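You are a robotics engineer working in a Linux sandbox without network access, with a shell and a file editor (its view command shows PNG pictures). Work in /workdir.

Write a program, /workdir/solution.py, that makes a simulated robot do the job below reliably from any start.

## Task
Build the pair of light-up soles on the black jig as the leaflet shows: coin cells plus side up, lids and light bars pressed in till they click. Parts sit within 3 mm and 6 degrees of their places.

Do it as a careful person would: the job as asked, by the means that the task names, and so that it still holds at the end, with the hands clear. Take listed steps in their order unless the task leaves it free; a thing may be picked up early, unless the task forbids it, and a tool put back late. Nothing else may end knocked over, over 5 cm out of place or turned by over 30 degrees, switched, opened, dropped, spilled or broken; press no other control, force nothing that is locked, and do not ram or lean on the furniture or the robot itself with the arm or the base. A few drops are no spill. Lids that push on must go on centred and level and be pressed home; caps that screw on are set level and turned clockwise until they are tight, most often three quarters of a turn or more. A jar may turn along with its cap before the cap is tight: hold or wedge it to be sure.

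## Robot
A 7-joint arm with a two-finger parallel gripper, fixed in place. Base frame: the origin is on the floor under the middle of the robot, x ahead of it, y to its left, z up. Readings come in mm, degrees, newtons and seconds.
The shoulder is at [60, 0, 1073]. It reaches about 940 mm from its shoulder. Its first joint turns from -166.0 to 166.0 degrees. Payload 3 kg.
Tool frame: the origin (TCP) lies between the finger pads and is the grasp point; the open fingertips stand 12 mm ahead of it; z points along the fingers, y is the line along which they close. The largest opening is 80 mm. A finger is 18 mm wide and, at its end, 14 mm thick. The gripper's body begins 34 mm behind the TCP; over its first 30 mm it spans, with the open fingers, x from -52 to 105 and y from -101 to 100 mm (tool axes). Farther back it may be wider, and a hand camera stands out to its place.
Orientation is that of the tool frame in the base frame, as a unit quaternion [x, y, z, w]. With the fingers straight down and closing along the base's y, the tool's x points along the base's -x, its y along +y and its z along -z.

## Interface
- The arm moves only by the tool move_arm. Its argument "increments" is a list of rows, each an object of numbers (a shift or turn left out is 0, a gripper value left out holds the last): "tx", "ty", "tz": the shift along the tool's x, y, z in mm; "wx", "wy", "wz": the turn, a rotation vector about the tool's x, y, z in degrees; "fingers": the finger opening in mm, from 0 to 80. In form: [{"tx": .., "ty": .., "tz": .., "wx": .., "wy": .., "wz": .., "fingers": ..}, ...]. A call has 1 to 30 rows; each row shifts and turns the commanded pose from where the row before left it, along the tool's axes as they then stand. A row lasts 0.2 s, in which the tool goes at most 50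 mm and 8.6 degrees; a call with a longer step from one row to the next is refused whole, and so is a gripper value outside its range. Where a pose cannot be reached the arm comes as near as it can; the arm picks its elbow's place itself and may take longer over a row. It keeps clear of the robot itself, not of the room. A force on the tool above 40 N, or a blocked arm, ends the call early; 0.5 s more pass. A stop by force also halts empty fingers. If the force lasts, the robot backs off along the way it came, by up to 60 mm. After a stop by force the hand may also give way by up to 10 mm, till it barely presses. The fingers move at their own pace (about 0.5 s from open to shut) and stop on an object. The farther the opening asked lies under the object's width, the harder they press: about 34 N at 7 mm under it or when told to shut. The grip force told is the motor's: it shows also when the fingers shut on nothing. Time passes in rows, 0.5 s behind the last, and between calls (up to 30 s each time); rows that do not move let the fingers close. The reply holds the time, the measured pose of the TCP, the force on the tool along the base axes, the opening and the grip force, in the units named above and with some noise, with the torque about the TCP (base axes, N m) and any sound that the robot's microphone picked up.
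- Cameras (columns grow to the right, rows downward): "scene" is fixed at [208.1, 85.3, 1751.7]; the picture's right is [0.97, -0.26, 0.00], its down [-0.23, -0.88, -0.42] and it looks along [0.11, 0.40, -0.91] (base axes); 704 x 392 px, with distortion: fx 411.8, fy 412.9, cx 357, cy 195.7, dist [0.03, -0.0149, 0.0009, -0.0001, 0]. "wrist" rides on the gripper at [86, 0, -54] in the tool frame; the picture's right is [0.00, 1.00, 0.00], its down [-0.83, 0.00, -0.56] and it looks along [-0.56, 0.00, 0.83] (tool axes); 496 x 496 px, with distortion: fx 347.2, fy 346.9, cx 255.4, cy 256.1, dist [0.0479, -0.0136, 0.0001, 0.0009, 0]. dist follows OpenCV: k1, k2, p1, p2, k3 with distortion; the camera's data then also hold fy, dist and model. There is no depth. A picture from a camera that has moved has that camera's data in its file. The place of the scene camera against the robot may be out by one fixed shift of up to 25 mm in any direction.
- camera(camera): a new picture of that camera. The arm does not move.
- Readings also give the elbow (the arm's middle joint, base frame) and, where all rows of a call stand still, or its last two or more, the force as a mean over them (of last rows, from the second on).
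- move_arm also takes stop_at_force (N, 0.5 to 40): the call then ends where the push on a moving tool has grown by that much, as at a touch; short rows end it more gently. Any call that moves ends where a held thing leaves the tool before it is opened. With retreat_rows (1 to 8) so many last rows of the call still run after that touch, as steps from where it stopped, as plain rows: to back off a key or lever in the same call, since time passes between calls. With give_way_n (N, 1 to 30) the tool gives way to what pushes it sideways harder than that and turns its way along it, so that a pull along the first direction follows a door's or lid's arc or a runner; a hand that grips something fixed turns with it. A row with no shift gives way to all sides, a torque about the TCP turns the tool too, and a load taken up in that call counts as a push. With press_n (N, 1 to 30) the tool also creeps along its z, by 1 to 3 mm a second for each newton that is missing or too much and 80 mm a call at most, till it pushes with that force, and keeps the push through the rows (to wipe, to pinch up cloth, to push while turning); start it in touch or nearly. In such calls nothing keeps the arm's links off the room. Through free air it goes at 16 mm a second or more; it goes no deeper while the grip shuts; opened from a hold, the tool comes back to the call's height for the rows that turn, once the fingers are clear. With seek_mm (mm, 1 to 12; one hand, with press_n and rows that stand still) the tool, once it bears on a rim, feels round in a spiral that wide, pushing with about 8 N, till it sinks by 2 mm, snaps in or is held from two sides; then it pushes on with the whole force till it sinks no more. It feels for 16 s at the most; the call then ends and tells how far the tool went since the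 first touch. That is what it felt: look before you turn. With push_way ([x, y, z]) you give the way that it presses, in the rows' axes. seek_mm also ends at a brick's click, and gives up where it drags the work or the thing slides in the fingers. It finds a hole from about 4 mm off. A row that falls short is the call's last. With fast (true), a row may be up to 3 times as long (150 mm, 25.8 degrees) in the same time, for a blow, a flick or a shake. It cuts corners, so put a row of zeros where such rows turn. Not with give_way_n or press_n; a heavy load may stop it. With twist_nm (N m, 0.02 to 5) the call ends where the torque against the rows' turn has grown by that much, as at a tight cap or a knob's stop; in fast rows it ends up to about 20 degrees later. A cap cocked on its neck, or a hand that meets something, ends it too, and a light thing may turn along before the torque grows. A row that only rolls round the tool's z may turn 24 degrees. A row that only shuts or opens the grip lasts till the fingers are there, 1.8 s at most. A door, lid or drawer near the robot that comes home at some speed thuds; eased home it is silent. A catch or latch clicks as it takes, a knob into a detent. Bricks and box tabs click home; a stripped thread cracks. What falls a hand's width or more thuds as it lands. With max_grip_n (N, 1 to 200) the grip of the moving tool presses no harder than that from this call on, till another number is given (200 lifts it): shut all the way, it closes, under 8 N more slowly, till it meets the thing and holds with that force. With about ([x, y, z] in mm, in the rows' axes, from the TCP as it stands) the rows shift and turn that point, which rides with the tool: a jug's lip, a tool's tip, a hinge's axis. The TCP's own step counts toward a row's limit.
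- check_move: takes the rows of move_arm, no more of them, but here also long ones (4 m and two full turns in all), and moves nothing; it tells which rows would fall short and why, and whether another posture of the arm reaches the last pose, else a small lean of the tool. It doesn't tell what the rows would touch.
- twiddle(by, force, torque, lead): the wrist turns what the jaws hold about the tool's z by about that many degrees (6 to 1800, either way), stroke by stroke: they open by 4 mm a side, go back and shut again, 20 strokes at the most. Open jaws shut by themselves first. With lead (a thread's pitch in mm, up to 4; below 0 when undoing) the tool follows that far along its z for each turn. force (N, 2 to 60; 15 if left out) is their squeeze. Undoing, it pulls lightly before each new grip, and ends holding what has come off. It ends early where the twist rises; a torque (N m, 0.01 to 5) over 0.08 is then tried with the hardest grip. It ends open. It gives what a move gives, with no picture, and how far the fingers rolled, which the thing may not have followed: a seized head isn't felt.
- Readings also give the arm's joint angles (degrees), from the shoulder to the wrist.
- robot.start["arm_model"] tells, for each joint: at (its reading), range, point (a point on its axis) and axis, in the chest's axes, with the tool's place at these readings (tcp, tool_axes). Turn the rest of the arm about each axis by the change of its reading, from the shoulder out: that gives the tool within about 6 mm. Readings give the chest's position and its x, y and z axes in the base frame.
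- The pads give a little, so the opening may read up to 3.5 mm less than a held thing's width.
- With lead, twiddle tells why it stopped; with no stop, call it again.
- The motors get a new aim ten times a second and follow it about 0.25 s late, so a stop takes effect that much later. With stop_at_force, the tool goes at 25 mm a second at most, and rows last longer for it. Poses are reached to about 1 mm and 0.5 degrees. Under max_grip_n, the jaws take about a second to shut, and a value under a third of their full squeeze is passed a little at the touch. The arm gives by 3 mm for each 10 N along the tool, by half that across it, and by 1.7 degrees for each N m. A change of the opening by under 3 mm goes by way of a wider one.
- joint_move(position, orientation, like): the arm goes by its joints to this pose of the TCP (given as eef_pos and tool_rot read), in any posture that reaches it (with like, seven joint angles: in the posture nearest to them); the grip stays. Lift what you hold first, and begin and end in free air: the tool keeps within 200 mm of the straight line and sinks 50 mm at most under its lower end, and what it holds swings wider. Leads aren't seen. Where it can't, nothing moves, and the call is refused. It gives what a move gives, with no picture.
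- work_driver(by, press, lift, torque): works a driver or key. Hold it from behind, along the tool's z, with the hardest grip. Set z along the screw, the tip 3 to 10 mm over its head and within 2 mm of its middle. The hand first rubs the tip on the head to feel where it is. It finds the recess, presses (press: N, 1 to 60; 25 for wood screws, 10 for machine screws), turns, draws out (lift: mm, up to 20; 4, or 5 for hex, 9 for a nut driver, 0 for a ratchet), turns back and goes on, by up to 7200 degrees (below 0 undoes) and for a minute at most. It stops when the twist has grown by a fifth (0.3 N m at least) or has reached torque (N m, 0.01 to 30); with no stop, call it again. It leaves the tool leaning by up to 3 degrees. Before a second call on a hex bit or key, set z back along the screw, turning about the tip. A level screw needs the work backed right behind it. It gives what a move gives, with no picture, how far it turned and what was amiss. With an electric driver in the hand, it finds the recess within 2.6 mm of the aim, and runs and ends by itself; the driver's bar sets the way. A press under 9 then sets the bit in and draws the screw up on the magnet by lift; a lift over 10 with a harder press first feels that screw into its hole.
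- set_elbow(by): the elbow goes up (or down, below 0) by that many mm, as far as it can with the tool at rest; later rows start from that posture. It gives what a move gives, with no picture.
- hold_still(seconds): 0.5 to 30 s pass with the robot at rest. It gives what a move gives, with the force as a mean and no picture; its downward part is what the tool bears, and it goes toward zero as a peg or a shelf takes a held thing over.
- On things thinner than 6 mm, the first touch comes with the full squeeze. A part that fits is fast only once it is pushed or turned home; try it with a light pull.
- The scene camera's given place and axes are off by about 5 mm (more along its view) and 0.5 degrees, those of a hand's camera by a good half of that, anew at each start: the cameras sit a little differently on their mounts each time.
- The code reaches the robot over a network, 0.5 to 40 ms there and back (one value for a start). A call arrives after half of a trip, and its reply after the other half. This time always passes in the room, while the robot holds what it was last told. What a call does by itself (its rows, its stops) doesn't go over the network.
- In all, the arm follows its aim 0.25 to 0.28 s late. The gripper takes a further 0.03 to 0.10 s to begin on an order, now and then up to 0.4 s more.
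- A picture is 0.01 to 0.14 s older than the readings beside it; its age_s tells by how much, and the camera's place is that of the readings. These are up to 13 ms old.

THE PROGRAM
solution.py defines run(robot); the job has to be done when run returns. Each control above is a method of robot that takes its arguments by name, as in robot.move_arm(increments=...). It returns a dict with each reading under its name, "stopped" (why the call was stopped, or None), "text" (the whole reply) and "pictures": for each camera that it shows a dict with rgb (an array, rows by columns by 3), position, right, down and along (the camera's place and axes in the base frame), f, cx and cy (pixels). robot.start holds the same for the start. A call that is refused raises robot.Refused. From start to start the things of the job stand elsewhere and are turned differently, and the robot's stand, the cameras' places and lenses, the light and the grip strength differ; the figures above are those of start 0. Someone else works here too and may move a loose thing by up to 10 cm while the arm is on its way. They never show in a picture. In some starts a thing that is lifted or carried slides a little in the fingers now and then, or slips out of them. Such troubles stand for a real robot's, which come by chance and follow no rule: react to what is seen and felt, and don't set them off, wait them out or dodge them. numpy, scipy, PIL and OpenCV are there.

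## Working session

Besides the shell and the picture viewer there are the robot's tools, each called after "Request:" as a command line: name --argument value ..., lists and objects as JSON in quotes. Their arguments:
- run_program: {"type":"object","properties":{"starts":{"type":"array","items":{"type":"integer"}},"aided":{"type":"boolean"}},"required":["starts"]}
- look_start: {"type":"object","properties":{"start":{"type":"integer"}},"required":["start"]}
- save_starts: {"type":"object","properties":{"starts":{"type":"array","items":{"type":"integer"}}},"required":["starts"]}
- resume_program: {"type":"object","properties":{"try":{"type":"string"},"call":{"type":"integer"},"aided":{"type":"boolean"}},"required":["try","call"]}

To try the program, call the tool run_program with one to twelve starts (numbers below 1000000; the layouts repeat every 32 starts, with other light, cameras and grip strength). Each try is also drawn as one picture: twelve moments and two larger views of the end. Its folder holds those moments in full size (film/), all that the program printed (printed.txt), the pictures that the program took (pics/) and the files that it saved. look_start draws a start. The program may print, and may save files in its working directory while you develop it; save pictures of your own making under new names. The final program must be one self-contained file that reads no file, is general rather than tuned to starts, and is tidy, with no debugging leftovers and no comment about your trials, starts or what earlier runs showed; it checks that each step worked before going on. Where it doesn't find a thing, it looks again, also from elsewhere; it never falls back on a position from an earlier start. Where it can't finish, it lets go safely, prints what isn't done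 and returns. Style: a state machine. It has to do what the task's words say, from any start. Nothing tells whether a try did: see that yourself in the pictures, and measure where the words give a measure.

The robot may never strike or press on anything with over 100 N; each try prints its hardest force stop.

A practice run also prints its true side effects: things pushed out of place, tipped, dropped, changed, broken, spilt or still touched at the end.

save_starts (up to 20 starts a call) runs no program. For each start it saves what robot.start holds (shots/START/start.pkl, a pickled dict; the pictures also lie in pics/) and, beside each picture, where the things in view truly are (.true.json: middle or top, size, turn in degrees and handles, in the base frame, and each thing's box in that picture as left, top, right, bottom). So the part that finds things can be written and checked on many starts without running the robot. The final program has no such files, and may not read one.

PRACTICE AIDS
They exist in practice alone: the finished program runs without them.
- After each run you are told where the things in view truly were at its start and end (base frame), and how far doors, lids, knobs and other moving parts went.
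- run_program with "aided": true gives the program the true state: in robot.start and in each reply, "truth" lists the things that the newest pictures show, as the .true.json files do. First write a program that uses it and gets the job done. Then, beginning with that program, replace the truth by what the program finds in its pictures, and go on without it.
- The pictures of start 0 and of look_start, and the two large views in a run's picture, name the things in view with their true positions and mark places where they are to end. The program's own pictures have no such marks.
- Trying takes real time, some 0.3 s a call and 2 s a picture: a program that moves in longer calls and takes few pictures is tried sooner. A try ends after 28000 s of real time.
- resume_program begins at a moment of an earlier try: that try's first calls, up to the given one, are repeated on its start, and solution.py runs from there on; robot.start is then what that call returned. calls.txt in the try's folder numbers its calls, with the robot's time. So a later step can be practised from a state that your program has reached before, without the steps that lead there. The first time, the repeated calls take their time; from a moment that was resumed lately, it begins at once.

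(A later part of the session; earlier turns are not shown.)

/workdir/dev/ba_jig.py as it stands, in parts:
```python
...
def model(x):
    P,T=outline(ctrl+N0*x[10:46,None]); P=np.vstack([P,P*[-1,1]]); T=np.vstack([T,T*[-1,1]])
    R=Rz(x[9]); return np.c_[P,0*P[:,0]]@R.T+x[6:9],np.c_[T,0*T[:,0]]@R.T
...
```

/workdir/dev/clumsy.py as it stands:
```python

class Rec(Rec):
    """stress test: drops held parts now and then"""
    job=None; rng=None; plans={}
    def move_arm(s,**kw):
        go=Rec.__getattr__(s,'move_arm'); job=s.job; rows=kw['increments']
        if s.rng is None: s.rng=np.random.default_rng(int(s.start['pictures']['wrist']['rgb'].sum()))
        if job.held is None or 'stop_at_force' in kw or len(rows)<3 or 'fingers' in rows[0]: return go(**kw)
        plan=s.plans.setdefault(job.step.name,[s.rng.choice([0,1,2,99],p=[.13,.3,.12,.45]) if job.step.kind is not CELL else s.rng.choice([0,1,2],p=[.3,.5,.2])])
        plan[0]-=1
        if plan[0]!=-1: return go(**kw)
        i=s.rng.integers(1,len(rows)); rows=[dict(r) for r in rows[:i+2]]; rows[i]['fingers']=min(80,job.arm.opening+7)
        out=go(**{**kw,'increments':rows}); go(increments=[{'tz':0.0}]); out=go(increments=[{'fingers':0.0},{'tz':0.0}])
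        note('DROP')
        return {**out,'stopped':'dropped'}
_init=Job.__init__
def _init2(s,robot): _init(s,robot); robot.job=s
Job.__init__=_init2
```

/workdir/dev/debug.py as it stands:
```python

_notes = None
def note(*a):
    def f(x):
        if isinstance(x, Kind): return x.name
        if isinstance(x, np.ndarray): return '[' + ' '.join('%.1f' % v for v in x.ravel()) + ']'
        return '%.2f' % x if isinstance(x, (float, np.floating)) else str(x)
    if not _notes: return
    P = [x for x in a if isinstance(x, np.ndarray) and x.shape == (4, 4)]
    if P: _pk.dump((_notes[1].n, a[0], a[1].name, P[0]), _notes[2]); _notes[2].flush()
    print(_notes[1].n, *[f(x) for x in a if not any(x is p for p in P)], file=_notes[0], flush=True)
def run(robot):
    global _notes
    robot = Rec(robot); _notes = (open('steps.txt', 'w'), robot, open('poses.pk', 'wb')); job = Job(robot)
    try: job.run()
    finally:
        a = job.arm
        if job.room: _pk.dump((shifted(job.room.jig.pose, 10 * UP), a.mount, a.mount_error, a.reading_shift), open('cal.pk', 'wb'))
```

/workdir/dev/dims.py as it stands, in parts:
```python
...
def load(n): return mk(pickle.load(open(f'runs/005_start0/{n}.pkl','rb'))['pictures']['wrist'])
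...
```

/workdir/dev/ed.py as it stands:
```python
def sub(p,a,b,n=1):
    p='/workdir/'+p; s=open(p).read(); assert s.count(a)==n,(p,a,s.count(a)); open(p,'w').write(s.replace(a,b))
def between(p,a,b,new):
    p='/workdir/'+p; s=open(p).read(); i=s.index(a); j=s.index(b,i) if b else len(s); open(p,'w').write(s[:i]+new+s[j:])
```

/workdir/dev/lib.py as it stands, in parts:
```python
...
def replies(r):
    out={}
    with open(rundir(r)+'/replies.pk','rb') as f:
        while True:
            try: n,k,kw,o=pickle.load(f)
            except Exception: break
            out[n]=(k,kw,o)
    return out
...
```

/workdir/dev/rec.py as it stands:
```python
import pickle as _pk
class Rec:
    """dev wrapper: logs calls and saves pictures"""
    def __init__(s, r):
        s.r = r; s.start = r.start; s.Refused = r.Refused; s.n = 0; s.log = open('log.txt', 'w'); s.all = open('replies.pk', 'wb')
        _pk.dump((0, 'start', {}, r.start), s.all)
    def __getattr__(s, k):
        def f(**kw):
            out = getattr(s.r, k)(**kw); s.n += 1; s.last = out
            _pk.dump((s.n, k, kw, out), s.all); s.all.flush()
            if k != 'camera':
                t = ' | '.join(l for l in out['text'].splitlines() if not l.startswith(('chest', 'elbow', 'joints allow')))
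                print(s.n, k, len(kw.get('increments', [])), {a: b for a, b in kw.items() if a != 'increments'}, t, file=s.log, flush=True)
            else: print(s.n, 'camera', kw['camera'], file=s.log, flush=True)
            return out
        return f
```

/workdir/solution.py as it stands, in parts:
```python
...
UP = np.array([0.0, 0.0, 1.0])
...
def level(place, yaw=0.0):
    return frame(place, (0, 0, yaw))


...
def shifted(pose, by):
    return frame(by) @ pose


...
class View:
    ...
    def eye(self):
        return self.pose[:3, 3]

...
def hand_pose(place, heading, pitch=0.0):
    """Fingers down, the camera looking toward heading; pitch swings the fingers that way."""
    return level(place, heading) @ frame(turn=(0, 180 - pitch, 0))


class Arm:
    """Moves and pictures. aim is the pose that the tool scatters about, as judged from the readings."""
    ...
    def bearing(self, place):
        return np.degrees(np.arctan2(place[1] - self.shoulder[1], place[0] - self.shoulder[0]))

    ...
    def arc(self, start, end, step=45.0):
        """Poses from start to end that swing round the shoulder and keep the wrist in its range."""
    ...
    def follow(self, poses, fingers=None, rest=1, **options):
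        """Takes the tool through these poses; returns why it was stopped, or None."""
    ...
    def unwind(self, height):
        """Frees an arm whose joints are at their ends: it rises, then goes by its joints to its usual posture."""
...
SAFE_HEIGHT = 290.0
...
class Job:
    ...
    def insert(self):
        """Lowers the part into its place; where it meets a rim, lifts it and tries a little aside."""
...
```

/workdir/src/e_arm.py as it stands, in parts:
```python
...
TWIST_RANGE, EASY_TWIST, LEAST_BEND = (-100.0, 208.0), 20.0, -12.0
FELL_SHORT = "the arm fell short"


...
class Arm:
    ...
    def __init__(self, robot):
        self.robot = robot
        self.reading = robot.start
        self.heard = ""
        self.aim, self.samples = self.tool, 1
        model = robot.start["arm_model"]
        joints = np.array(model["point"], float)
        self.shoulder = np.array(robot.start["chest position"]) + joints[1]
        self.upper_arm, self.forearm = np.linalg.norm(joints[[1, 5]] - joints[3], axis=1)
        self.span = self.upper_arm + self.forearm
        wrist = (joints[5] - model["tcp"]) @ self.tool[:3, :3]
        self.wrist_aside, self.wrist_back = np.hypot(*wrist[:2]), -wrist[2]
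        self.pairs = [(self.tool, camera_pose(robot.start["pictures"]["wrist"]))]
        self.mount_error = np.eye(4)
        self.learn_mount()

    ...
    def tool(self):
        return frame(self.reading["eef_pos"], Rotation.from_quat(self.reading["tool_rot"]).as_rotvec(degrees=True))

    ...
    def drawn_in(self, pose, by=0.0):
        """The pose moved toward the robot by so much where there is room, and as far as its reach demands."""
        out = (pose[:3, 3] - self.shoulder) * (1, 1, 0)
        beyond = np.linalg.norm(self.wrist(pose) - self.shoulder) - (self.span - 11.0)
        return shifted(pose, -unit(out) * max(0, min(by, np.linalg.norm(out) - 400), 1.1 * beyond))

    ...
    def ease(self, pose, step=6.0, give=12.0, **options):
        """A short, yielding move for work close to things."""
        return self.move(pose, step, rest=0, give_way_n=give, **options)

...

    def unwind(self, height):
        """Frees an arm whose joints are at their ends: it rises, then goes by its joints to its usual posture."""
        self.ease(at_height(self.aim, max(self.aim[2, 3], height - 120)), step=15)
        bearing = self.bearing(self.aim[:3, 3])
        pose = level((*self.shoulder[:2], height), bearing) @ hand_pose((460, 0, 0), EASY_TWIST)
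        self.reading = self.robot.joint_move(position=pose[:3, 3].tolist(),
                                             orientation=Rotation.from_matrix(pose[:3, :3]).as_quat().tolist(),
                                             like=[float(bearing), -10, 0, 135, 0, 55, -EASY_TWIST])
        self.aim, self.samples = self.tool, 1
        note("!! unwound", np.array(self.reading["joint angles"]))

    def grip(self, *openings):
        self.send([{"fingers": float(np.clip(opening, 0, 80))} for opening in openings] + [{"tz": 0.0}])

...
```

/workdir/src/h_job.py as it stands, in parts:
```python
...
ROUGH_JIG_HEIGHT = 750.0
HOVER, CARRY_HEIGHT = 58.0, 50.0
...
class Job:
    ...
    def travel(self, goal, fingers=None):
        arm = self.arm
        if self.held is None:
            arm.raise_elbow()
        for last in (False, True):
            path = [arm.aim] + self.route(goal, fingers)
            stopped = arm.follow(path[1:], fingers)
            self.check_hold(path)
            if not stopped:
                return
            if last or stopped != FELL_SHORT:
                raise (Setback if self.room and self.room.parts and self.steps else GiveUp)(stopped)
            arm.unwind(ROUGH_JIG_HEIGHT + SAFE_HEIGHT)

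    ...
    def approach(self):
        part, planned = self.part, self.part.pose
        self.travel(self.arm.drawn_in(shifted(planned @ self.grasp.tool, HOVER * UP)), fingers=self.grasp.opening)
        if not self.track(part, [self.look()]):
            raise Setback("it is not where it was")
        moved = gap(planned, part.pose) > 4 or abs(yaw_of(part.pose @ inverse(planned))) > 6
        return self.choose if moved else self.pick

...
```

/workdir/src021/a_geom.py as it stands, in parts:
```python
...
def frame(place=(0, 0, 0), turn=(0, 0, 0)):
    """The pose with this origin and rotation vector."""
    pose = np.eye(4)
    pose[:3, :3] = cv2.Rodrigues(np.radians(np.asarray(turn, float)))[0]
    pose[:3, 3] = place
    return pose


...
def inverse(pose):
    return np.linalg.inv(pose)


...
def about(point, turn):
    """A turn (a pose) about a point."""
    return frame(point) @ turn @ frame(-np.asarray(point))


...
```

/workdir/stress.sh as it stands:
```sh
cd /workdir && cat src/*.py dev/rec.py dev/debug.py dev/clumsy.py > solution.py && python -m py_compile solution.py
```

```bash
cd /workdir && sed -n 476,486p runs/022_start136/log.txt | cut -c1-420; grep -n "^4[67][0-9] \|^48[0-9] " runs/022_start136/steps.txt | head -20
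cat > dev/x_unwind.py <<'EOF'
def _replies(d):
    with open(d+'/replies.pk','rb') as f:
        n,k,kw,o=_pk.load(f); return o
def note(*a): print(*a)
def run(robot):
    d='/workdir/runs/022_start136'
    robot=Rec(robot); st=robot.start; robot.start=_replies(d); arm=Arm(robot); arm.reading=st; arm.aim=arm.tool
    print(st['joint angles'], st['eef_pos'])
    arm.unwind(1040)
    print(arm.reading['text'])
    print(arm.follow(arm.arc(arm.aim, hand_pose((150,430,900),100))), arm.reading['joint angles'])
EOF
cat src/*.py dev/rec.py dev/x_unwind.py > solution.py
```

```text
476 move_arm 4 {'give_way_n': 12.0} t: 667.8 | eef_pos: [158.0, 425.1, 782.7] | tool_rot: [0.898, -0.34, -0.261, -0.099] | contact_force: [0.3, 0.0, 0.0] | moment: [0.01, 0.0, 0.01] | opening: 53.9 | finger_force: 0.1 | joint angles: [42.0, 38.5, 10.6, 129.4, -112.4, -28.1, 27.0]
477 move_arm 6 {'give_way_n': 12.0, 'stop_at_force': 4.0} t: 669.5 | eef_pos: [158.0, 424.5, 762.6] | tool_rot: [0.9, -0.34, -0.256, -0.099] | contact_force: [0.2, 0.3, -0.5] | moment: [0.03, 0.01, 0.0] | opening: 53.9 | finger_force: 0.0 | joint angles: [39.9, 41.6, 12.2, 129.2, -110.1, -25.5, 22.7]
478 move_arm 3 {'give_way_n': 12.0, 'stop_at_force': 4.0} t: 670.6 | eef_pos: [158.2, 424.6, 756.6] | tool_rot: [0.899, -0.34, -0.256, -0.099] | contact_force: [-0.5, 0.4, 0.7] | moment: [0.03, 0.01, 0.0] | opening: 53.9 | finger_force: 0.0 | joint angles: [39.2, 42.6, 12.7, 129.0, -109.4, -24.8, 21.4]
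479 move_arm 2 {} t: 672.3 | eef_pos: [158.2, 424.6, 756.9] | tool_rot: [0.899, -0.341, -0.257, -0.1] | contact_force: [0.7, 0.1, -0.2] | mean force: [-0.13, 0.1, -0.02] | moment: [0.02, 0.03, 0.0] | opening: 42.6 | finger_force: 42.2 | joint angles: [39.2, 42.6, 12.7, 129.0, -109.4, -25.0, 21.4]
480 camera wrist
481 move_arm 6 {'give_way_n': 12.0} t: 674.1 | eef_pos: [158.5, 424.1, 807.1] | tool_rot: [0.899, -0.341, -0.257, -0.1] | contact_force: [-0.1, -0.6, 0.0] | moment: [-0.01, -0.02, 0.0] | opening: 42.6 | finger_force: 42.5 | joint angles: [44.9, 34.3, 8.1, 130.1, -114.8, -30.5, 31.7]
482 move_arm 13 {} t: 675.5 | eef_pos: [194.9, 450.4, 806.0] | tool_rot: [0.928, -0.363, -0.072, -0.032] | contact_force: [0.2, -0.6, 0.3] | moment: [-0.02, -0.03, -0.03] | opening: 42.6 | finger_force: 42.0 | joint angles: [67.9, 36.1, -0.8, 109.0, -163.6, -32.5, 96.3] | out of reach, approached as far as the arm can: row 4 (row 4: joint 5, 6 at its end (1 is at the shoulder); short by 13.0 mm and 7.0 degrees)
483 move_arm 1 {'give_way_n': 12.0} t: 676.3 | eef_pos: [194.4, 449.6, 811.0] | tool_rot: [0.928, -0.363, -0.072, -0.033] | contact_force: [-0.8, -0.1, -0.2] | moment: [-0.02, 0.03, -0.02] | opening: 42.6 | finger_force: 41.6 | joint angles: [68.0, 35.3, -1.0, 109.4, -163.5, -32.9, 96.3]
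484 move_arm 16 {} t: 677.0 | eef_pos: [192.2, 449.4, 809.1] | tool_rot: [0.923, -0.38, -0.053, -0.032] | contact_force: [-0.9, 0.5, 0.4] | moment: [0.01, 0.0, 0.0] | opening: 42.6 | finger_force: 41.7 | joint angles: [72.0, 35.2, -3.9, 109.5, -164.5, -32.4, 100.7] | out of reach, approached as far as the arm can: row 1 (row 1: joint 5, 6 at its end (1 is at the shoulder); short by 3.0 mm and 3.0 degrees)
485 move_arm 1 {'give_way_n': 12.0} t: 677.7 | eef_pos: [192.2, 449.3, 811.6] | tool_rot: [0.923, -0.38, -0.053, -0.032] | contact_force: [-0.3, 0.0, -0.6] | moment: [0.01, -0.02, -0.01] | opening: 42.6 | finger_force: 42.3 | joint angles: [72.0, 34.9, -4.0, 109.6, -164.5, -32.7, 100.8]
486 move_arm 16 {} t: 678.5 | eef_pos: [191.1, 448.6, 810.6] | tool_rot: [0.917, -0.396, -0.039, -0.031] | contact_force: [0.2, 0.4, 0.6] | moment: [0.01, -0.02, 0.0] | opening: 42.6 | finger_force: 42.2 | joint angles: [75.5, 35.0, -6.8, 109.7, -164.8, -32.6, 104.2] | out of reach, approached as far as the arm can: row 1 (row 1: joint 5, 6 at its end (1 is at the shoulder); short by 3.0 mm and 3.0 degrees)
194:460 at [-0.4 -0.3 -0.7]
195:462 gripped red light bar 42.70 0.95 [0.1 0.0 0.3]
196:463 !! set down [144.6 435.8 755.1] 50.57
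197:473 sighting 0.87 [-140.0 -179.7 6.6]
198:473 examined 0.86 [-140.8 -179.3 4.6] 90.21
199:473 found [-140.8 -179.3 4.5] 90.00
200:473 == red light bar in the left sole [147.7 433.9 744.9] pitch 32.00 twist 61.35 width 43.70
201:475 track red light bar 1.00 [0.0 0.1] 0.00
202:478 at [-0.0 0.1 0.1]
203:480 gripped red light bar 42.60 0.95 [0.1 -0.0 0.4]
204:482 !! the arm fell short
205:483 !! set down [154.9 467.7 756.3] 51.84
206:484 !! the arm fell short
207:485 !! set down [154.9 467.7 756.3] 51.84
208:486 !! the arm fell short
209:487 !! set down [154.9 467.7 756.3] 51.84
210:488 !! the arm fell short
211:489 !! set down [154.9 467.7 756.3] 51.84
```

Request:
resume_program --try "022_start136" --call 482

```text
start 136: the program crashed; ended at 676 s after 2 calls; force stops 0; side effects: ls red l is still touched; picture: runs/024_start136/film.png
truly, at the start (base frame, mm): left trainer sole middle [262.0, 602.0, 751.0], turned -41.0 degrees; battery case middle [176.0, 455.0, 748.0], turned -82.0 degrees; coin cell middle [141.0, 629.0, 759.0], turned -28.0 degrees; forefoot pad middle [34.0, 527.0, 746.0], turned -64.0 degrees; right trainer sole middle [508.0, 316.0, 751.0], turned -42.0 degrees; battery case middle [323.0, 283.0, 748.0], turned 11.0 degrees; coin cell middle [556.0, 242.0, 759.0], turned -66.0 degrees; forefoot pad middle [446.0, 178.0, 746.0], turned -107.0 degrees; light bar middle [221.0, 343.0, 746.0], turned 63.0 degrees; light bar middle [290.0, 755.0, 746.0], turned -25.0 degrees; battery lid middle [112.0, 480.0, 744.0], turned 35.0 degrees; light bar middle [299.0, 231.0, 746.0], turned -99.0 degrees; light bar middle [633.0, 336.0, 746.0], turned -87.0 degrees; battery lid middle [454.0, 98.0, 744.0], turned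 -116.0 degrees; parts board middle [556.0, 242.0, 748.0], turned -66.0 degrees
truly, at the end (base frame, mm): left trainer sole middle [342.0, 494.0, 761.0], turned -46.0 degrees; forefoot pad middle [34.0, 527.0, 746.0], turned -64.0 degrees; right trainer sole middle [416.0, 420.0, 761.0], turned -45.0 degrees; light bar middle [193.0, 451.0, 799.0], turned 138.0 degrees; light bar middle [290.0, 755.0, 746.0], turned -25.0 degrees; light bar middle [299.0, 231.0, 746.0], turned -99.0 degrees; light bar middle [633.0, 336.0, 746.0], turned -87.0 degrees; parts board middle [141.0, 629.0, 748.0], turned -28.0 degrees; large top block middle [42.0, 673.0, 759.0], turned -43.0 degrees; small top block middle [-28.0, 603.0, 757.0], turned -42.0 degrees; medium heel part middle [134.0, 763.0, 770.0], turned -42.0 degrees; medium top block middle [-82.0, 660.0, 758.0], turned -47.0 degrees; small heel part middle [-4.0, 739.0, 768.0], turned -47.0 degrees; large heel part middle [78.0, 820.0, 772.0], turned -44.0 degrees; parts board middle [556.0, 242.0, 748.0], turned -66.0 degrees; light-up sole leaflet middle [569.0, 665.0, 873.0], turned -49.0 degrees
[67.9, 36.1, -0.8, 109.0, -163.6, -32.5, 96.3] [194.6, 450.5, 806.0]
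Traceback (most recent call last):
  File "solution.py", line 1995, in run
    arm.unwind(1040)
    ~~~~~~~~~~^^^^^^
  File "solution.py", line 969, in unwind
    self.reading = self.robot.joint_move(position=pose[:3, 3].tolist(),
                   ~~~~~~~~~~~~~~~~~~~~~^^^^^^^^^^^^^^^^^^^^^^^^^^^^^^^
  File "solution.py", line 1979, in f
    out = getattr(s.r, k)(**kw); s.n += 1; s.last = out
Refused: it found no way there; nothing moved
```

```bash
cd /workdir && cat runs/024_start136/log.txt | cut -c1-500; grep -n "" runs/022_start136/log.txt | sed -n 463,476p | sed 's/| contact.*| joint/| joint/' | cut -c1-260
python - <<'EOF'
import pickle
n,k,kw,o=pickle.load(open('/workdir/runs/022_start136/replies.pk','rb'))
import pprint; pprint.pprint(o['arm_model'])
EOF
```

```text
1 move_arm 8 {'give_way_n': 12.0} t: 676.3 | eef_pos: [194.7, 449.5, 813.2] | tool_rot: [0.928, -0.363, -0.072, -0.034] | contact_force: [0.8, -0.7, 0.3] | moment: [0.02, 0.0, 0.0] | opening: 42.6 | finger_force: 41.7 | joint angles: [68.0, 34.9, -1.0, 109.6, -163.5, -32.8, 96.3] | out of reach, approached as far as the arm can: row 1 (row 1: joint 5, 6 at its end (1 is at the shoulder); short by 6.0 mm and 0.0 degrees)
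463:463 move_arm 6 {'give_way_n': 12.0} t: 638.1 | eef_pos: [185.5, 421.0, 808.4] | tool_rot: [-0.036, 0.955, 0.012, 0.293] | joint angles: [146.2, 34.3, -61.4, 150.6, -26.8, 9.6, 112.5]
464:464 move_arm 28 {} t: 644.3 | eef_pos: [145.8, 435.8, 794.8] | tool_rot: [0.843, -0.325, 0.399, 0.157] | joint angles: [75.5, 34.0, 16.6, 119.7, -43.6, 76.5, -15.1]
465:465 move_arm 28 {'give_way_n': 12.0, 'stop_at_force': 3.0} t: 649.3 | eef_pos: [145.1, 436.4, 754.8] | tool_rot: [0.843, -0.326, 0.399, 0.157] | joint angles: [76.1, 39.8, 15.6, 117.3, -45.5, 74.2, -12.7] | stopped in row 23: the force on the tool changed 
466:466 move_arm 5 {} t: 651.0 | eef_pos: [145.1, 436.4, 754.8] | tool_rot: [0.843, -0.326, 0.399, 0.157] | joint angles: [76.1, 39.8, 15.6, 117.3, -45.5, 74.2, -12.6]
467:467 move_arm 5 {'give_way_n': 12.0} t: 652.5 | eef_pos: [145.2, 435.7, 802.7] | tool_rot: [0.843, -0.325, 0.399, 0.156] | joint angles: [75.0, 33.0, 17.3, 120.1, -43.3, 77.0, -15.4]
468:468 move_arm 8 {} t: 654.6 | eef_pos: [162.2, 419.2, 838.1] | tool_rot: [0.916, -0.402, -0.006, -0.004] | joint angles: [45.5, 9.6, 28.4, 150.6, -11.2, 20.7, -48.6]
469:469 camera wrist
470:470 move_arm 11 {} t: 657.4 | eef_pos: [159.0, 449.7, 853.1] | tool_rot: [-0.612, 0.762, -0.134, -0.164] | joint angles: [56.5, 19.9, 21.3, 126.5, -8.2, 59.7, 6.3]
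471:471 camera wrist
472:472 move_arm 11 {} t: 660.2 | eef_pos: [139.0, 423.2, 837.4] | tool_rot: [-0.197, 0.98, 0.002, 0.004] | joint angles: [63.2, 8.7, 15.0, 150.7, -7.5, 20.6, 62.3]
473:473 camera wrist
474:474 move_arm 19 {} t: 666.4 | eef_pos: [159.1, 424.6, 814.6] | tool_rot: [0.9, -0.341, -0.256, -0.096] | joint angles: [46.0, 33.1, 7.4, 129.5, -117.0, -31.3, 35.1]
475:475 camera wrist
476:476 move_arm 4 {'give_way_n': 12.0} t: 667.8 | eef_pos: [158.0, 425.1, 782.7] | tool_rot: [0.898, -0.34, -0.261, -0.099] | joint angles: [42.0, 38.5, 10.6, 129.4, -112.4, -28.1, 27.0]
{'at': [40.68, -19.04, 0.45, 138.15, 0.16, 60.89, 41.03],
 'axis': [[0.0, 0.0, 1.0],
          [-0.6519, 0.7583, 0.0],
          [-0.2475, -0.2127, 0.9453],
          [-0.6574, 0.7535, -0.0025],
          [0.6592, 0.5735, -0.4864],
          [-0.6564, 0.7544, 0.0],
          [0.0001, 0.0, -1.0]],
 'point': [[60.0, 0.0, 0.0],
           [60.0, 0.0, 0.0],
           [-18.2, -67.2, 298.7],
           [40.5, -15.9, 325.6],
           [323.8, 230.8, 210.9],
           [323.8, 230.8, 210.9],
           [390.2, 288.6, 103.9]],
 'range': [[-164.0, 164.0],
           [-99.0, 99.0],
           [-164.0, 164.0],
           [6.0, 174.0],
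           [-164.0, 164.0],
           [-33.0, 179.0],
           [-209.0, 119.0]],
 'slides': [False, False, False, False, False, False, False],
 'tcp': [390.2, 288.6, 3.9],
 'tool_axes': [[-1.0, 0.0, -0.0001], [0.0, 1.0, 0.0], [0.0001, 0.0, -1.0]]}
```

```bash
cd /workdir && cat > dev/x_unwind.py <<'EOF'
def _replies(d):
    with open(d+'/replies.pk','rb') as f:
        n,k,kw,o=_pk.load(f); return o
def note(*a): print(*a)
def run(robot):
    d='/workdir/runs/022_start136'
    robot=Rec(robot); st=robot.start; robot.start=_replies(d); arm=Arm(robot); arm.reading=st; arm.aim=arm.tool
    print(st['joint angles'], st['eef_pos'])
    def jm(name,pose,like):
        kw=dict(position=pose[:3,3].tolist(),orientation=Rotation.from_matrix(pose[:3,:3]).as_quat().tolist())
        if like is not None: kw['like']=[float(x) for x in like]
        try:
            arm.reading=robot.joint_move(**kw); arm.aim=arm.tool
            print(name,'ok',arm.reading['joint angles'],arm.reading['eef_pos'],arm.reading['t'],arm.reading['stopped']); return True
        except robot.Refused as e: print(name,e)
    b=arm.bearing(arm.aim[:3,3]); like=[b,-10,0,135,0,55,-20]
    home=level((*arm.shoulder[:2],1040),b)@hand_pose((460,0,0),20)
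    jm('up same', shifted(arm.aim,150*UP), arm.reading['joint angles']) or jm('up',shifted(arm.aim,150*UP),None)
    jm('home',home,like) or jm('home any',home,None)
    jm('home',home,like)
EOF
cat src/*.py dev/rec.py dev/x_unwind.py > solution.py
```

```text
(no output)
```

Request:
resume_program --try "022_start136" --call 482

```text
start 136: the program ran to its end; ended at 676 s after 5 calls; force stops 0; side effects: ls red l is still touched; picture: runs/025_start136/film.png
truly, at the start (base frame, mm): left trainer sole middle [262.0, 602.0, 751.0], turned -41.0 degrees; battery case middle [176.0, 455.0, 748.0], turned -82.0 degrees; coin cell middle [141.0, 629.0, 759.0], turned -28.0 degrees; forefoot pad middle [34.0, 527.0, 746.0], turned -64.0 degrees; right trainer sole middle [508.0, 316.0, 751.0], turned -42.0 degrees; battery case middle [323.0, 283.0, 748.0], turned 11.0 degrees; coin cell middle [556.0, 242.0, 759.0], turned -66.0 degrees; forefoot pad middle [446.0, 178.0, 746.0], turned -107.0 degrees; light bar middle [221.0, 343.0, 746.0], turned 63.0 degrees; light bar middle [290.0, 755.0, 746.0], turned -25.0 degrees; battery lid middle [112.0, 480.0, 744.0], turned 35.0 degrees; light bar middle [299.0, 231.0, 746.0], turned -99.0 degrees; light bar middle [633.0, 336.0, 746.0], turned -87.0 degrees; battery lid middle [454.0, 98.0, 744.0], turned -116.0 degrees; parts board middle [556.0, 242.0, 748.0], turned -66.0 degrees
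truly, at the end (base frame, mm): left trainer sole middle [342.0, 494.0, 761.0], turned -46.0 degrees; forefoot pad middle [34.0, 527.0, 746.0], turned -64.0 degrees; right trainer sole middle [416.0, 420.0, 761.0], turned -45.0 degrees; light bar middle [193.0, 452.0, 792.0], turned 138.0 degrees; light bar middle [290.0, 755.0, 746.0], turned -25.0 degrees; light bar middle [299.0, 231.0, 746.0], turned -99.0 degrees; light bar middle [633.0, 336.0, 746.0], turned -87.0 degrees; parts board middle [141.0, 629.0, 748.0], turned -28.0 degrees; large top block middle [42.0, 673.0, 759.0], turned -43.0 degrees; small top block middle [-28.0, 603.0, 757.0], turned -42.0 degrees; medium heel part middle [134.0, 763.0, 770.0], turned -42.0 degrees; medium top block middle [-82.0, 660.0, 758.0], turned -47.0 degrees; small heel part middle [-4.0, 739.0, 768.0], turned -47.0 degrees; large heel part middle [78.0, 820.0, 772.0], turned -44.0 degrees; parts board middle [556.0, 242.0, 748.0], turned -66.0 degrees; light-up sole leaflet middle [569.0, 665.0, 873.0], turned -49.0 degrees
[67.9, 36.1, -0.8, 109.0, -163.6, -32.5, 96.3] [194.6, 450.5, 806.0]
up same it found no way there; nothing moved
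up it found no way there; nothing moved
home it found no way there; nothing moved
home any it found no way there; nothing moved
home it found no way there; nothing moved
```

```bash
cd /workdir && sed -n 1,103p src/a_geom.py && python - <<'EOF'
import sys; sys.path.insert(0,'dev')
from ed import *
between('src/e_arm.py','    def unwind(self, height):','    def grip(self','''    def pose_at(self, joints):
        """The tool's pose at these joint angles, against that at the start."""
        pose = frame(self.robot.start["chest position"])
        for point, axis, angle in zip(self.model["point"], self.model["axis"], joints - np.array(self.model["at"])):
            pose = pose @ about(np.array(point), frame(turn=angle * np.array(axis)))
        return pose @ shifted(self.pairs[0][0], -np.array(self.robot.start["chest position"]))

    def unwind(self):
        """Frees an arm whose joints are at their ends: the shoulder lifts it, then the rest go back to their usual angles."""
        for usual in ({1: -10}, {1: -10, 2: 0, 3: 135, 5: 55}, {1: -10, 2: 0, 3: 135, 4: 0, 5: 55, 6: -EASY_TWIST}):
            for _ in range(12):
                joints = np.array(self.reading["joint angles"])
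                change = np.array([usual.get(index, angle) - angle for index, angle in enumerate(joints)])
                if abs(change[[1, 4, 5]]).max() < 15:
                    break
                step = 4 * change / abs(change).max()
                anchor = self.aim @ inverse(self.pose_at(joints))
                stopped = self.follow([anchor @ self.pose_at(joints + count * step / 2) for count in range(1, 11)])
                note("!! unwinding", np.array(self.reading["joint angles"]), self.tool[:3, 3], stopped)

''')
sub('src/e_arm.py','''        model = robot.start["arm_model"]
''','''        self.model = model = robot.start["arm_model"]
''',1)
EOF
cat > dev/x_unwind.py <<'EOF'
def _replies(d):
    with open(d+'/replies.pk','rb') as f:
        n,k,kw,o=_pk.load(f); return o
def note(*a): print(*a)
def run(robot):
    d='/workdir/runs/022_start136'
    robot=Rec(robot); st=robot.start; robot.start=_replies(d); arm=Arm(robot); arm.reading=st; arm.aim=arm.tool
    np.set_printoptions(suppress=True,precision=0)
    print(st['joint angles'], st['eef_pos'], arm.pose_at(np.array(st['joint angles']))[:3,3])
    arm.unwind()
    print(arm.follow(arm.arc(arm.aim, hand_pose((150,430,900),100))), arm.reading['joint angles'])
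EOF
cat src/*.py dev/rec.py dev/x_unwind.py > solution.py; grep -n "def grip" -B3 -A3 src/e_arm.py
```

```text
from copy import copy
from functools import lru_cache

import cv2
import numpy as np
from scipy.interpolate import CubicSpline
from scipy.ndimage import gaussian_filter1d
from scipy.optimize import least_squares
from scipy.spatial.transform import Rotation

# ---------------------------------------------------------------- geometry
# Lengths are in mm, angles in degrees; a pose is a 4 x 4 matrix.

UP = np.array([0.0, 0.0, 1.0])


def frame(place=(0, 0, 0), turn=(0, 0, 0)):
    """The pose with this origin and rotation vector."""
    pose = np.eye(4)
    pose[:3, :3] = cv2.Rodrigues(np.radians(np.asarray(turn, float)))[0]
    pose[:3, 3] = place
    return pose


def level(place, yaw=0.0):
    return frame(place, (0, 0, yaw))


def inverse(pose):
    return np.linalg.inv(pose)


def apply(pose, points):
    return np.asarray(points, float) @ pose[:3, :3].T + pose[:3, 3]


def shifted(pose, by):
    return frame(by) @ pose


def at_height(pose, z):
    return shifted(pose, (0, 0, z - pose[2, 3]))


def turn_of(pose):
    return Rotation.from_matrix(pose[:3, :3]).as_rotvec(degrees=True)


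def yaw_of(pose):
    return np.degrees(np.arctan2(-pose[0, 1], pose[1, 1]))


def tilt_of(pose):
    return np.degrees(np.arccos(np.clip(pose[2, 2], -1, 1)))


def wrap(angle, period=360.0):
    return (angle + period / 2) % period - period / 2


def unit(vectors):
    return vectors / (np.linalg.norm(vectors, axis=-1, keepdims=True) + 1e-12)


def gap(a, b):
    """The level distance between the origins of two poses."""
    return float(np.hypot(*(a[:2, 3] - b[:2, 3])))


def lifted(points, z):
    points = np.asarray(points, float)
    return np.concatenate([points, np.full(points.shape[:-1] + (1,), float(z))], -1)


def grid(xs, ys, zs):
    return np.stack(np.meshgrid(xs, ys, zs), -1).reshape(-1, 3).astype(float)


def lattice(aside, up, step):
    """Shifts of up to so much aside and up or down."""
    flat, upright = (step * np.arange(-round(reach / step), round(reach / step) + 1) for reach in (aside, up))
    return grid(flat, flat, upright)


def turn_between(a, b):
    """The least turn that takes one direction to another, as a pose."""
    axis = np.cross(a, b)
    return frame(turn=unit(axis) * np.degrees(np.arctan2(np.linalg.norm(axis), np.dot(a, b))))


def about(point, turn):
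    """A turn (a pose) about a point."""
    return frame(point) @ turn @ frame(-np.asarray(point))


def behind_box(eye, points, low, high):
    """Which of the points a box hides from the eye."""
    way = np.ascontiguousarray((points - eye).T) + 1e-9
    a, b = (low - eye)[:, None] / way, (high - eye)[:, None] / way
    enter, leave = np.minimum(a, b).max(0), np.maximum(a, b).min(0)
    return (enter < leave) & (enter < 1) & (leave > 0)


189-                stopped = self.follow([anchor @ self.pose_at(joints + count * step / 2) for count in range(1, 11)])
190-                note("!! unwinding", np.array(self.reading["joint angles"]), self.tool[:3, 3], stopped)
191-
192:    def grip(self, *openings):
193-        self.send([{"fingers": float(np.clip(opening, 0, 80))} for opening in openings] + [{"tz": 0.0}])
194-
195-    def let_go(self):
```

Request:
resume_program --try "022_start136" --call 482

```text
start 136: the program ran to its end; ended at 716 s after 15 calls; force stops 0; side effects: ls red l is still touched; picture: runs/026_start136/film.png
truly, at the start (base frame, mm): left trainer sole middle [262.0, 602.0, 751.0], turned -41.0 degrees; battery case middle [176.0, 455.0, 748.0], turned -82.0 degrees; coin cell middle [141.0, 629.0, 759.0], turned -28.0 degrees; forefoot pad middle [34.0, 527.0, 746.0], turned -64.0 degrees; right trainer sole middle [508.0, 316.0, 751.0], turned -42.0 degrees; battery case middle [323.0, 283.0, 748.0], turned 11.0 degrees; coin cell middle [556.0, 242.0, 759.0], turned -66.0 degrees; forefoot pad middle [446.0, 178.0, 746.0], turned -107.0 degrees; light bar middle [221.0, 343.0, 746.0], turned 63.0 degrees; light bar middle [290.0, 755.0, 746.0], turned -25.0 degrees; battery lid middle [112.0, 480.0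, 744.0], turned 35.0 degrees; light bar middle [299.0, 231.0, 746.0], turned -99.0 degrees; light bar middle [633.0, 336.0, 746.0], turned -87.0 degrees; battery lid middle [454.0, 98.0, 744.0], turned -116.0 degrees; parts board middle [556.0, 242.0, 748.0], turned -66.0 degrees
truly, at the end (base frame, mm): left trainer sole middle [342.0, 494.0, 761.0], turned -46.0 degrees; forefoot pad middle [34.0, 527.0, 746.0], turned -64.0 degrees; right trainer sole middle [416.0, 420.0, 761.0], turned -45.0 degrees; forefoot pad middle [446.0, 178.0, 746.0], turned -107.0 degrees; light bar middle [149.0, 432.0, 886.0], turned 100.0 degrees; light bar middle [290.0, 755.0, 746.0], turned -25.0 degrees; battery lid middle [300.0, 454.0, 775.0], turned -46.0 degrees; light bar middle [633.0, 336.0, 746.0], turned -87.0 degrees; battery lid middle [374.0, 379.0, 775.0], turned 135.0 degrees; parts board middle [141.0, 629.0, 748.0], turned -28.0 degrees; small top block middle [-28.0, 603.0, 757.0], turned -42.0 degrees; large top block middle [42.0, 673.0, 759.0], turned -43.0 degrees; medium top block middle [-82.0, 660.0, 758.0], turned -47.0 degrees; medium heel part middle [134.0, 763.0, 770.0], turned -42.0 degrees; small heel part middle [-4.0, 739.0, 768.0], turned -47.0 degrees; large heel part middle [78.0, 820.0, 772.0], turned -44.0 degrees
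[67.9, 36.1, -0.8, 109.0, -163.6, -32.5, 96.3] [194.6, 450.5, 806.0] [194. 450. 806.]
!! unwinding [  71.   16.   -4.  109. -162.  -33.   95.] [219. 509. 982.] None
!! unwinding [  70.   -4.   -4.  109. -162.  -33.   96.] [ 218.  509. 1170.] None
!! unwinding [  70.   -5.   -3.  115. -161.  -13.   94.] [ 242.  544. 1164.] None
!! unwinding [  82.   -7.  -14.  121. -159.    8.   91.] [ 267.  566. 1172.] None
!! unwinding [  84.   -8.  -10.  127. -159.   28.   91.] [ 236.  592. 1190.] None
!! unwinding [  92.  -10.  -10.  133. -159.   48.   90.] [ 182.  603. 1216.] None
!! unwinding [  91.  -10.   -8.  133. -139.   49.   76.] [ 199.  592. 1202.] None
!! unwinding [  90.  -10.   -6.  133. -119.   50.   62.] [ 209.  577. 1181.] None
!! unwinding [ 90. -10.  -5. 134. -99.  51.  48.] [ 212.  557. 1153.] None
!! unwinding [ 91. -10.  -5. 134. -79.  52.  35.] [ 200.  536. 1121.] None
!! unwinding [ 93. -10.  -5. 134. -59.  53.  21.] [ 177.  516. 1090.] None
!! unwinding [ 95. -10.  -6. 134. -40.  54.   7.] [ 136.  499. 1065.] None
!! unwinding [103. -10. -10. 135. -21.  55.  -5.] [  78.  485. 1046.] None
!! unwinding [108. -10.  -6. 135.  -2.  55. -18.] [ -38.  465. 1040.] None
None [93.9, -0.3, -15.5, 148.4, -0.4, 32.0, -21.7]
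```

```bash
cd /workdir && python - <<'EOF'
import sys; sys.path.insert(0,'dev')
from ed import *
between('src/e_arm.py','    def pose_at(self, joints):','    def grip(self','''    def carried(self, joints):
        """How these joint angles move the tool from where it stood at the start."""
        start = self.robot.start
        model, motion = start["arm_model"], np.eye(4)
        for point, axis, angle in zip(model["point"], model["axis"], joints - model["at"]):
            motion = motion @ about(np.add(start["chest position"], point), frame(turn=angle * np.array(axis)))
        return motion

    def unwind(self):
        """Frees joints that are at their ends by turning them back: first the shoulder, which lifts the hand."""
        self.ease(self.drawn_in(shifted(self.aim, 100 * UP), 40), step=15)
        for group in ([1], [1, 2, 3, 5], [1, 2, 3, 4, 5, 6]):
            for _ in range(10):
                joints, change = np.array(self.reading["joint angles"]), np.zeros(7)
                change[group] = (USUAL_JOINTS - joints)[group]
                if abs(change[[1, 4, 5]]).max() < 15:
                    break
                tool, step = inverse(self.carried(joints)) @ self.aim, 2 * change / abs(change).max()
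                if self.follow([self.carried(joints + row * step) @ tool for row in range(1, 11)]):
                    return
                note("!! unwinding", np.array(self.reading["joint angles"]), self.tool[:3, 3])

''')
sub('src/e_arm.py','''        self.model = model = robot.start["arm_model"]
''','''        model = robot.start["arm_model"]
''',1)
sub('src/e_arm.py','''FELL_SHORT = "the arm fell short"
''','''USUAL_JOINTS = np.array([0, -10, 0, 135, 0, 55, -EASY_TWIST])
FELL_SHORT = "the arm fell short"
''',1)
sub('src/h_job.py','arm.unwind(ROUGH_JIG_HEIGHT + SAFE_HEIGHT)','arm.unwind()',1)
sub('src/h_job.py','''        self.travel(self.arm.drawn_in(shifted(planned @ self.grasp.tool, HOVER * UP)), fingers=self.grasp.opening)
''','''        self.shunned.append(planned @ self.grasp.tool)
        self.travel(self.arm.drawn_in(shifted(planned @ self.grasp.tool, HOVER * UP)), fingers=self.grasp.opening)
        self.shunned.pop()
''',1)
EOF
sed -i 's/, arm.pose_at(np.array(st\[.joint angles.\]))\[:3,3\]//' dev/x_unwind.py
cat src/*.py dev/rec.py dev/x_unwind.py > solution.py; tail -8 solution.py
```

```text
def note(*a): print(*a)
def run(robot):
    d='/workdir/runs/022_start136'
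    robot=Rec(robot); st=robot.start; robot.start=_replies(d); arm=Arm(robot); arm.reading=st; arm.aim=arm.tool
    np.set_printoptions(suppress=True,precision=0)
    print(st['joint angles'], st['eef_pos'])
    arm.unwind()
    print(arm.follow(arm.arc(arm.aim, hand_pose((150,430,900),100))), arm.reading['joint angles'])
```

Request:
resume_program --try "022_start136" --call 482

```text
start 136: the program ran to its end; ended at 684 s after 4 calls; force stops 0; side effects: ls red l is still touched; picture: runs/027_start136/film.png
truly, at the start (base frame, mm): left trainer sole middle [262.0, 602.0, 751.0], turned -41.0 degrees; battery case middle [176.0, 455.0, 748.0], turned -82.0 degrees; coin cell middle [141.0, 629.0, 759.0], turned -28.0 degrees; forefoot pad middle [34.0, 527.0, 746.0], turned -64.0 degrees; right trainer sole middle [508.0, 316.0, 751.0], turned -42.0 degrees; battery case middle [323.0, 283.0, 748.0], turned 11.0 degrees; coin cell middle [556.0, 242.0, 759.0], turned -66.0 degrees; forefoot pad middle [446.0, 178.0, 746.0], turned -107.0 degrees; light bar middle [221.0, 343.0, 746.0], turned 63.0 degrees; light bar middle [290.0, 755.0, 746.0], turned -25.0 degrees; battery lid middle [112.0, 480.0, 744.0], turned 35.0 degrees; light bar middle [299.0, 231.0, 746.0], turned -99.0 degrees; light bar middle [633.0, 336.0, 746.0], turned -87.0 degrees; battery lid middle [454.0, 98.0, 744.0], turned -116.0 degrees; parts board middle [556.0, 242.0, 748.0], turned -66.0 degrees
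truly, at the end (base frame, mm): left trainer sole middle [342.0, 494.0, 761.0], turned -46.0 degrees; forefoot pad middle [34.0, 527.0, 746.0], turned -64.0 degrees; light bar middle [210.0, 507.0, 1084.0], turned -159.0 degrees; light bar middle [290.0, 755.0, 746.0], turned -25.0 degrees; light bar middle [299.0, 231.0, 746.0], turned -99.0 degrees; parts board middle [141.0, 629.0, 748.0], turned -28.0 degrees; large top block middle [42.0, 673.0, 759.0], turned -43.0 degrees; medium heel part middle [134.0, 763.0, 770.0], turned -42.0 degrees; small top block middle [-28.0, 603.0, 757.0], turned -42.0 degrees
[67.9, 36.1, -0.8, 109.0, -163.6, -32.5, 96.3] [194.6, 450.5, 806.0]
!! unwinding [  71.   13.   -4.  111. -162.  -33.   95.] [214. 500. 993.]
the arm fell short [84.5, 0.9, -16.3, 112.7, -164.8, -32.2, 101.9]
```

```bash
cd /workdir && python - <<'EOF'
import sys; sys.path.insert(0,'dev')
from ed import *
between('src/e_arm.py','        for group in ([1], [1, 2, 3, 5]','    def grip(self','''        for shares in ((0, 1, 0, 0, 0.05, 0.1, 0.05), (0, 1, 1, 1, 0.05, 1, 0.05), (0, 1, 1, 1, 1, 1, 1)):
            for _ in range(10):
                joints = np.array(self.reading["joint angles"])
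                change = shares * (USUAL_JOINTS - joints)
                if abs(change[[1, 4, 5]]).max() < 15:
                    break
                tool, step = inverse(self.carried(joints)) @ self.aim, 2 * change / abs(change).max()
                poses = [self.carried(joints + row * step) @ tool for row in range(1, 11)]
                if self.follow(poses) not in (None, FELL_SHORT):
                    return
                note("!! unwinding", np.array(self.reading["joint angles"]), self.tool[:3, 3])

''')
EOF
cat src/*.py dev/rec.py dev/x_unwind.py > solution.py
```

```text
(no output)
```

Request:
resume_program --try "022_start136" --call 482

```text
start 136: the program ran to its end; ended at 711 s after 14 calls; force stops 0; side effects: ls red l is still touched; picture: runs/028_start136/film.png
truly, at the start (base frame, mm): left trainer sole middle [262.0, 602.0, 751.0], turned -41.0 degrees; battery case middle [176.0, 455.0, 748.0], turned -82.0 degrees; coin cell middle [141.0, 629.0, 759.0], turned -28.0 degrees; forefoot pad middle [34.0, 527.0, 746.0], turned -64.0 degrees; right trainer sole middle [508.0, 316.0, 751.0], turned -42.0 degrees; battery case middle [323.0, 283.0, 748.0], turned 11.0 degrees; coin cell middle [556.0, 242.0, 759.0], turned -66.0 degrees; forefoot pad middle [446.0, 178.0, 746.0], turned -107.0 degrees; light bar middle [221.0, 343.0, 746.0], turned 63.0 degrees; light bar middle [290.0, 755.0, 746.0], turned -25.0 degrees; battery lid middle [112.0, 480.0, 744.0], turned 35.0 degrees; light bar middle [299.0, 231.0, 746.0], turned -99.0 degrees; light bar middle [633.0, 336.0, 746.0], turned -87.0 degrees; battery lid middle [454.0, 98.0, 744.0], turned -116.0 degrees; parts board middle [556.0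, 242.0, 748.0], turned -66.0 degrees
truly, at the end (base frame, mm): left trainer sole middle [342.0, 494.0, 761.0], turned -46.0 degrees; forefoot pad middle [34.0, 527.0, 746.0], turned -64.0 degrees; right trainer sole middle [416.0, 420.0, 761.0], turned -45.0 degrees; forefoot pad middle [446.0, 178.0, 746.0], turned -107.0 degrees; light bar middle [152.0, 428.0, 885.0], turned 100.0 degrees; light bar middle [290.0, 755.0, 746.0], turned -25.0 degrees; battery lid middle [300.0, 454.0, 775.0], turned -46.0 degrees; light bar middle [633.0, 336.0, 746.0], turned -87.0 degrees; battery lid middle [374.0, 379.0, 775.0], turned 135.0 degrees; parts board middle [141.0, 629.0, 748.0], turned -28.0 degrees; small top block middle [-28.0, 603.0, 757.0], turned -42.0 degrees; large top block middle [42.0, 673.0, 759.0], turned -43.0 degrees; medium top block middle [-82.0, 660.0, 758.0], turned -47.0 degrees; medium heel part middle [134.0, 763.0, 770.0], turned -42.0 degrees; small heel part middle [-4.0, 739.0, 768.0], turned -47.0 degrees; large heel part middle [78.0, 820.0, 772.0], turned -44.0 degrees
[67.9, 36.1, -0.8, 109.0, -163.6, -32.5, 96.3] [194.6, 450.5, 806.0]
!! unwinding [  80.   14.  -15.  111. -153.  -31.   88.] [214. 519. 999.]
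!! unwinding [  78.   -6.  -13.  111. -147.  -23.   84.] [ 217.  539. 1206.]
!! unwinding [  87.   -8.  -19.  118. -142.   -2.   78.] [ 228.  570. 1197.]
!! unwinding [  89.   -9.  -14.  124. -138.   18.   75.] [ 209.  594. 1193.]
!! unwinding [  90.   -9.   -8.  130. -134.   38.   72.] [ 184.  599. 1196.]
!! unwinding [  93.  -10.   -1.  136. -127.   58.   67.] [ 145.  584. 1196.]
!! unwinding [  93.  -10.   -1.  136. -107.   57.   53.] [ 163.  564. 1163.]
!! unwinding [ 93. -10.  -1. 135. -87.  57.  40.] [ 167.  540. 1130.]
!! unwinding [ 94. -10.  -1. 135. -67.  57.  26.] [ 155.  517. 1095.]
!! unwinding [ 95. -10.  -2. 136. -48.  56.  13.] [ 127.  496. 1066.]
!! unwinding [102. -10.  -8. 135. -29.  56.   0.] [  86.  484. 1048.]
!! unwinding [106. -10.  -6. 135. -10.  56. -13.] [  -0.  471. 1040.]
None [94.1, -0.6, -16.2, 149.0, -0.5, 31.8, -21.9]
```

```bash
cd /workdir && sh stress.sh
```

```text
(no output)
```

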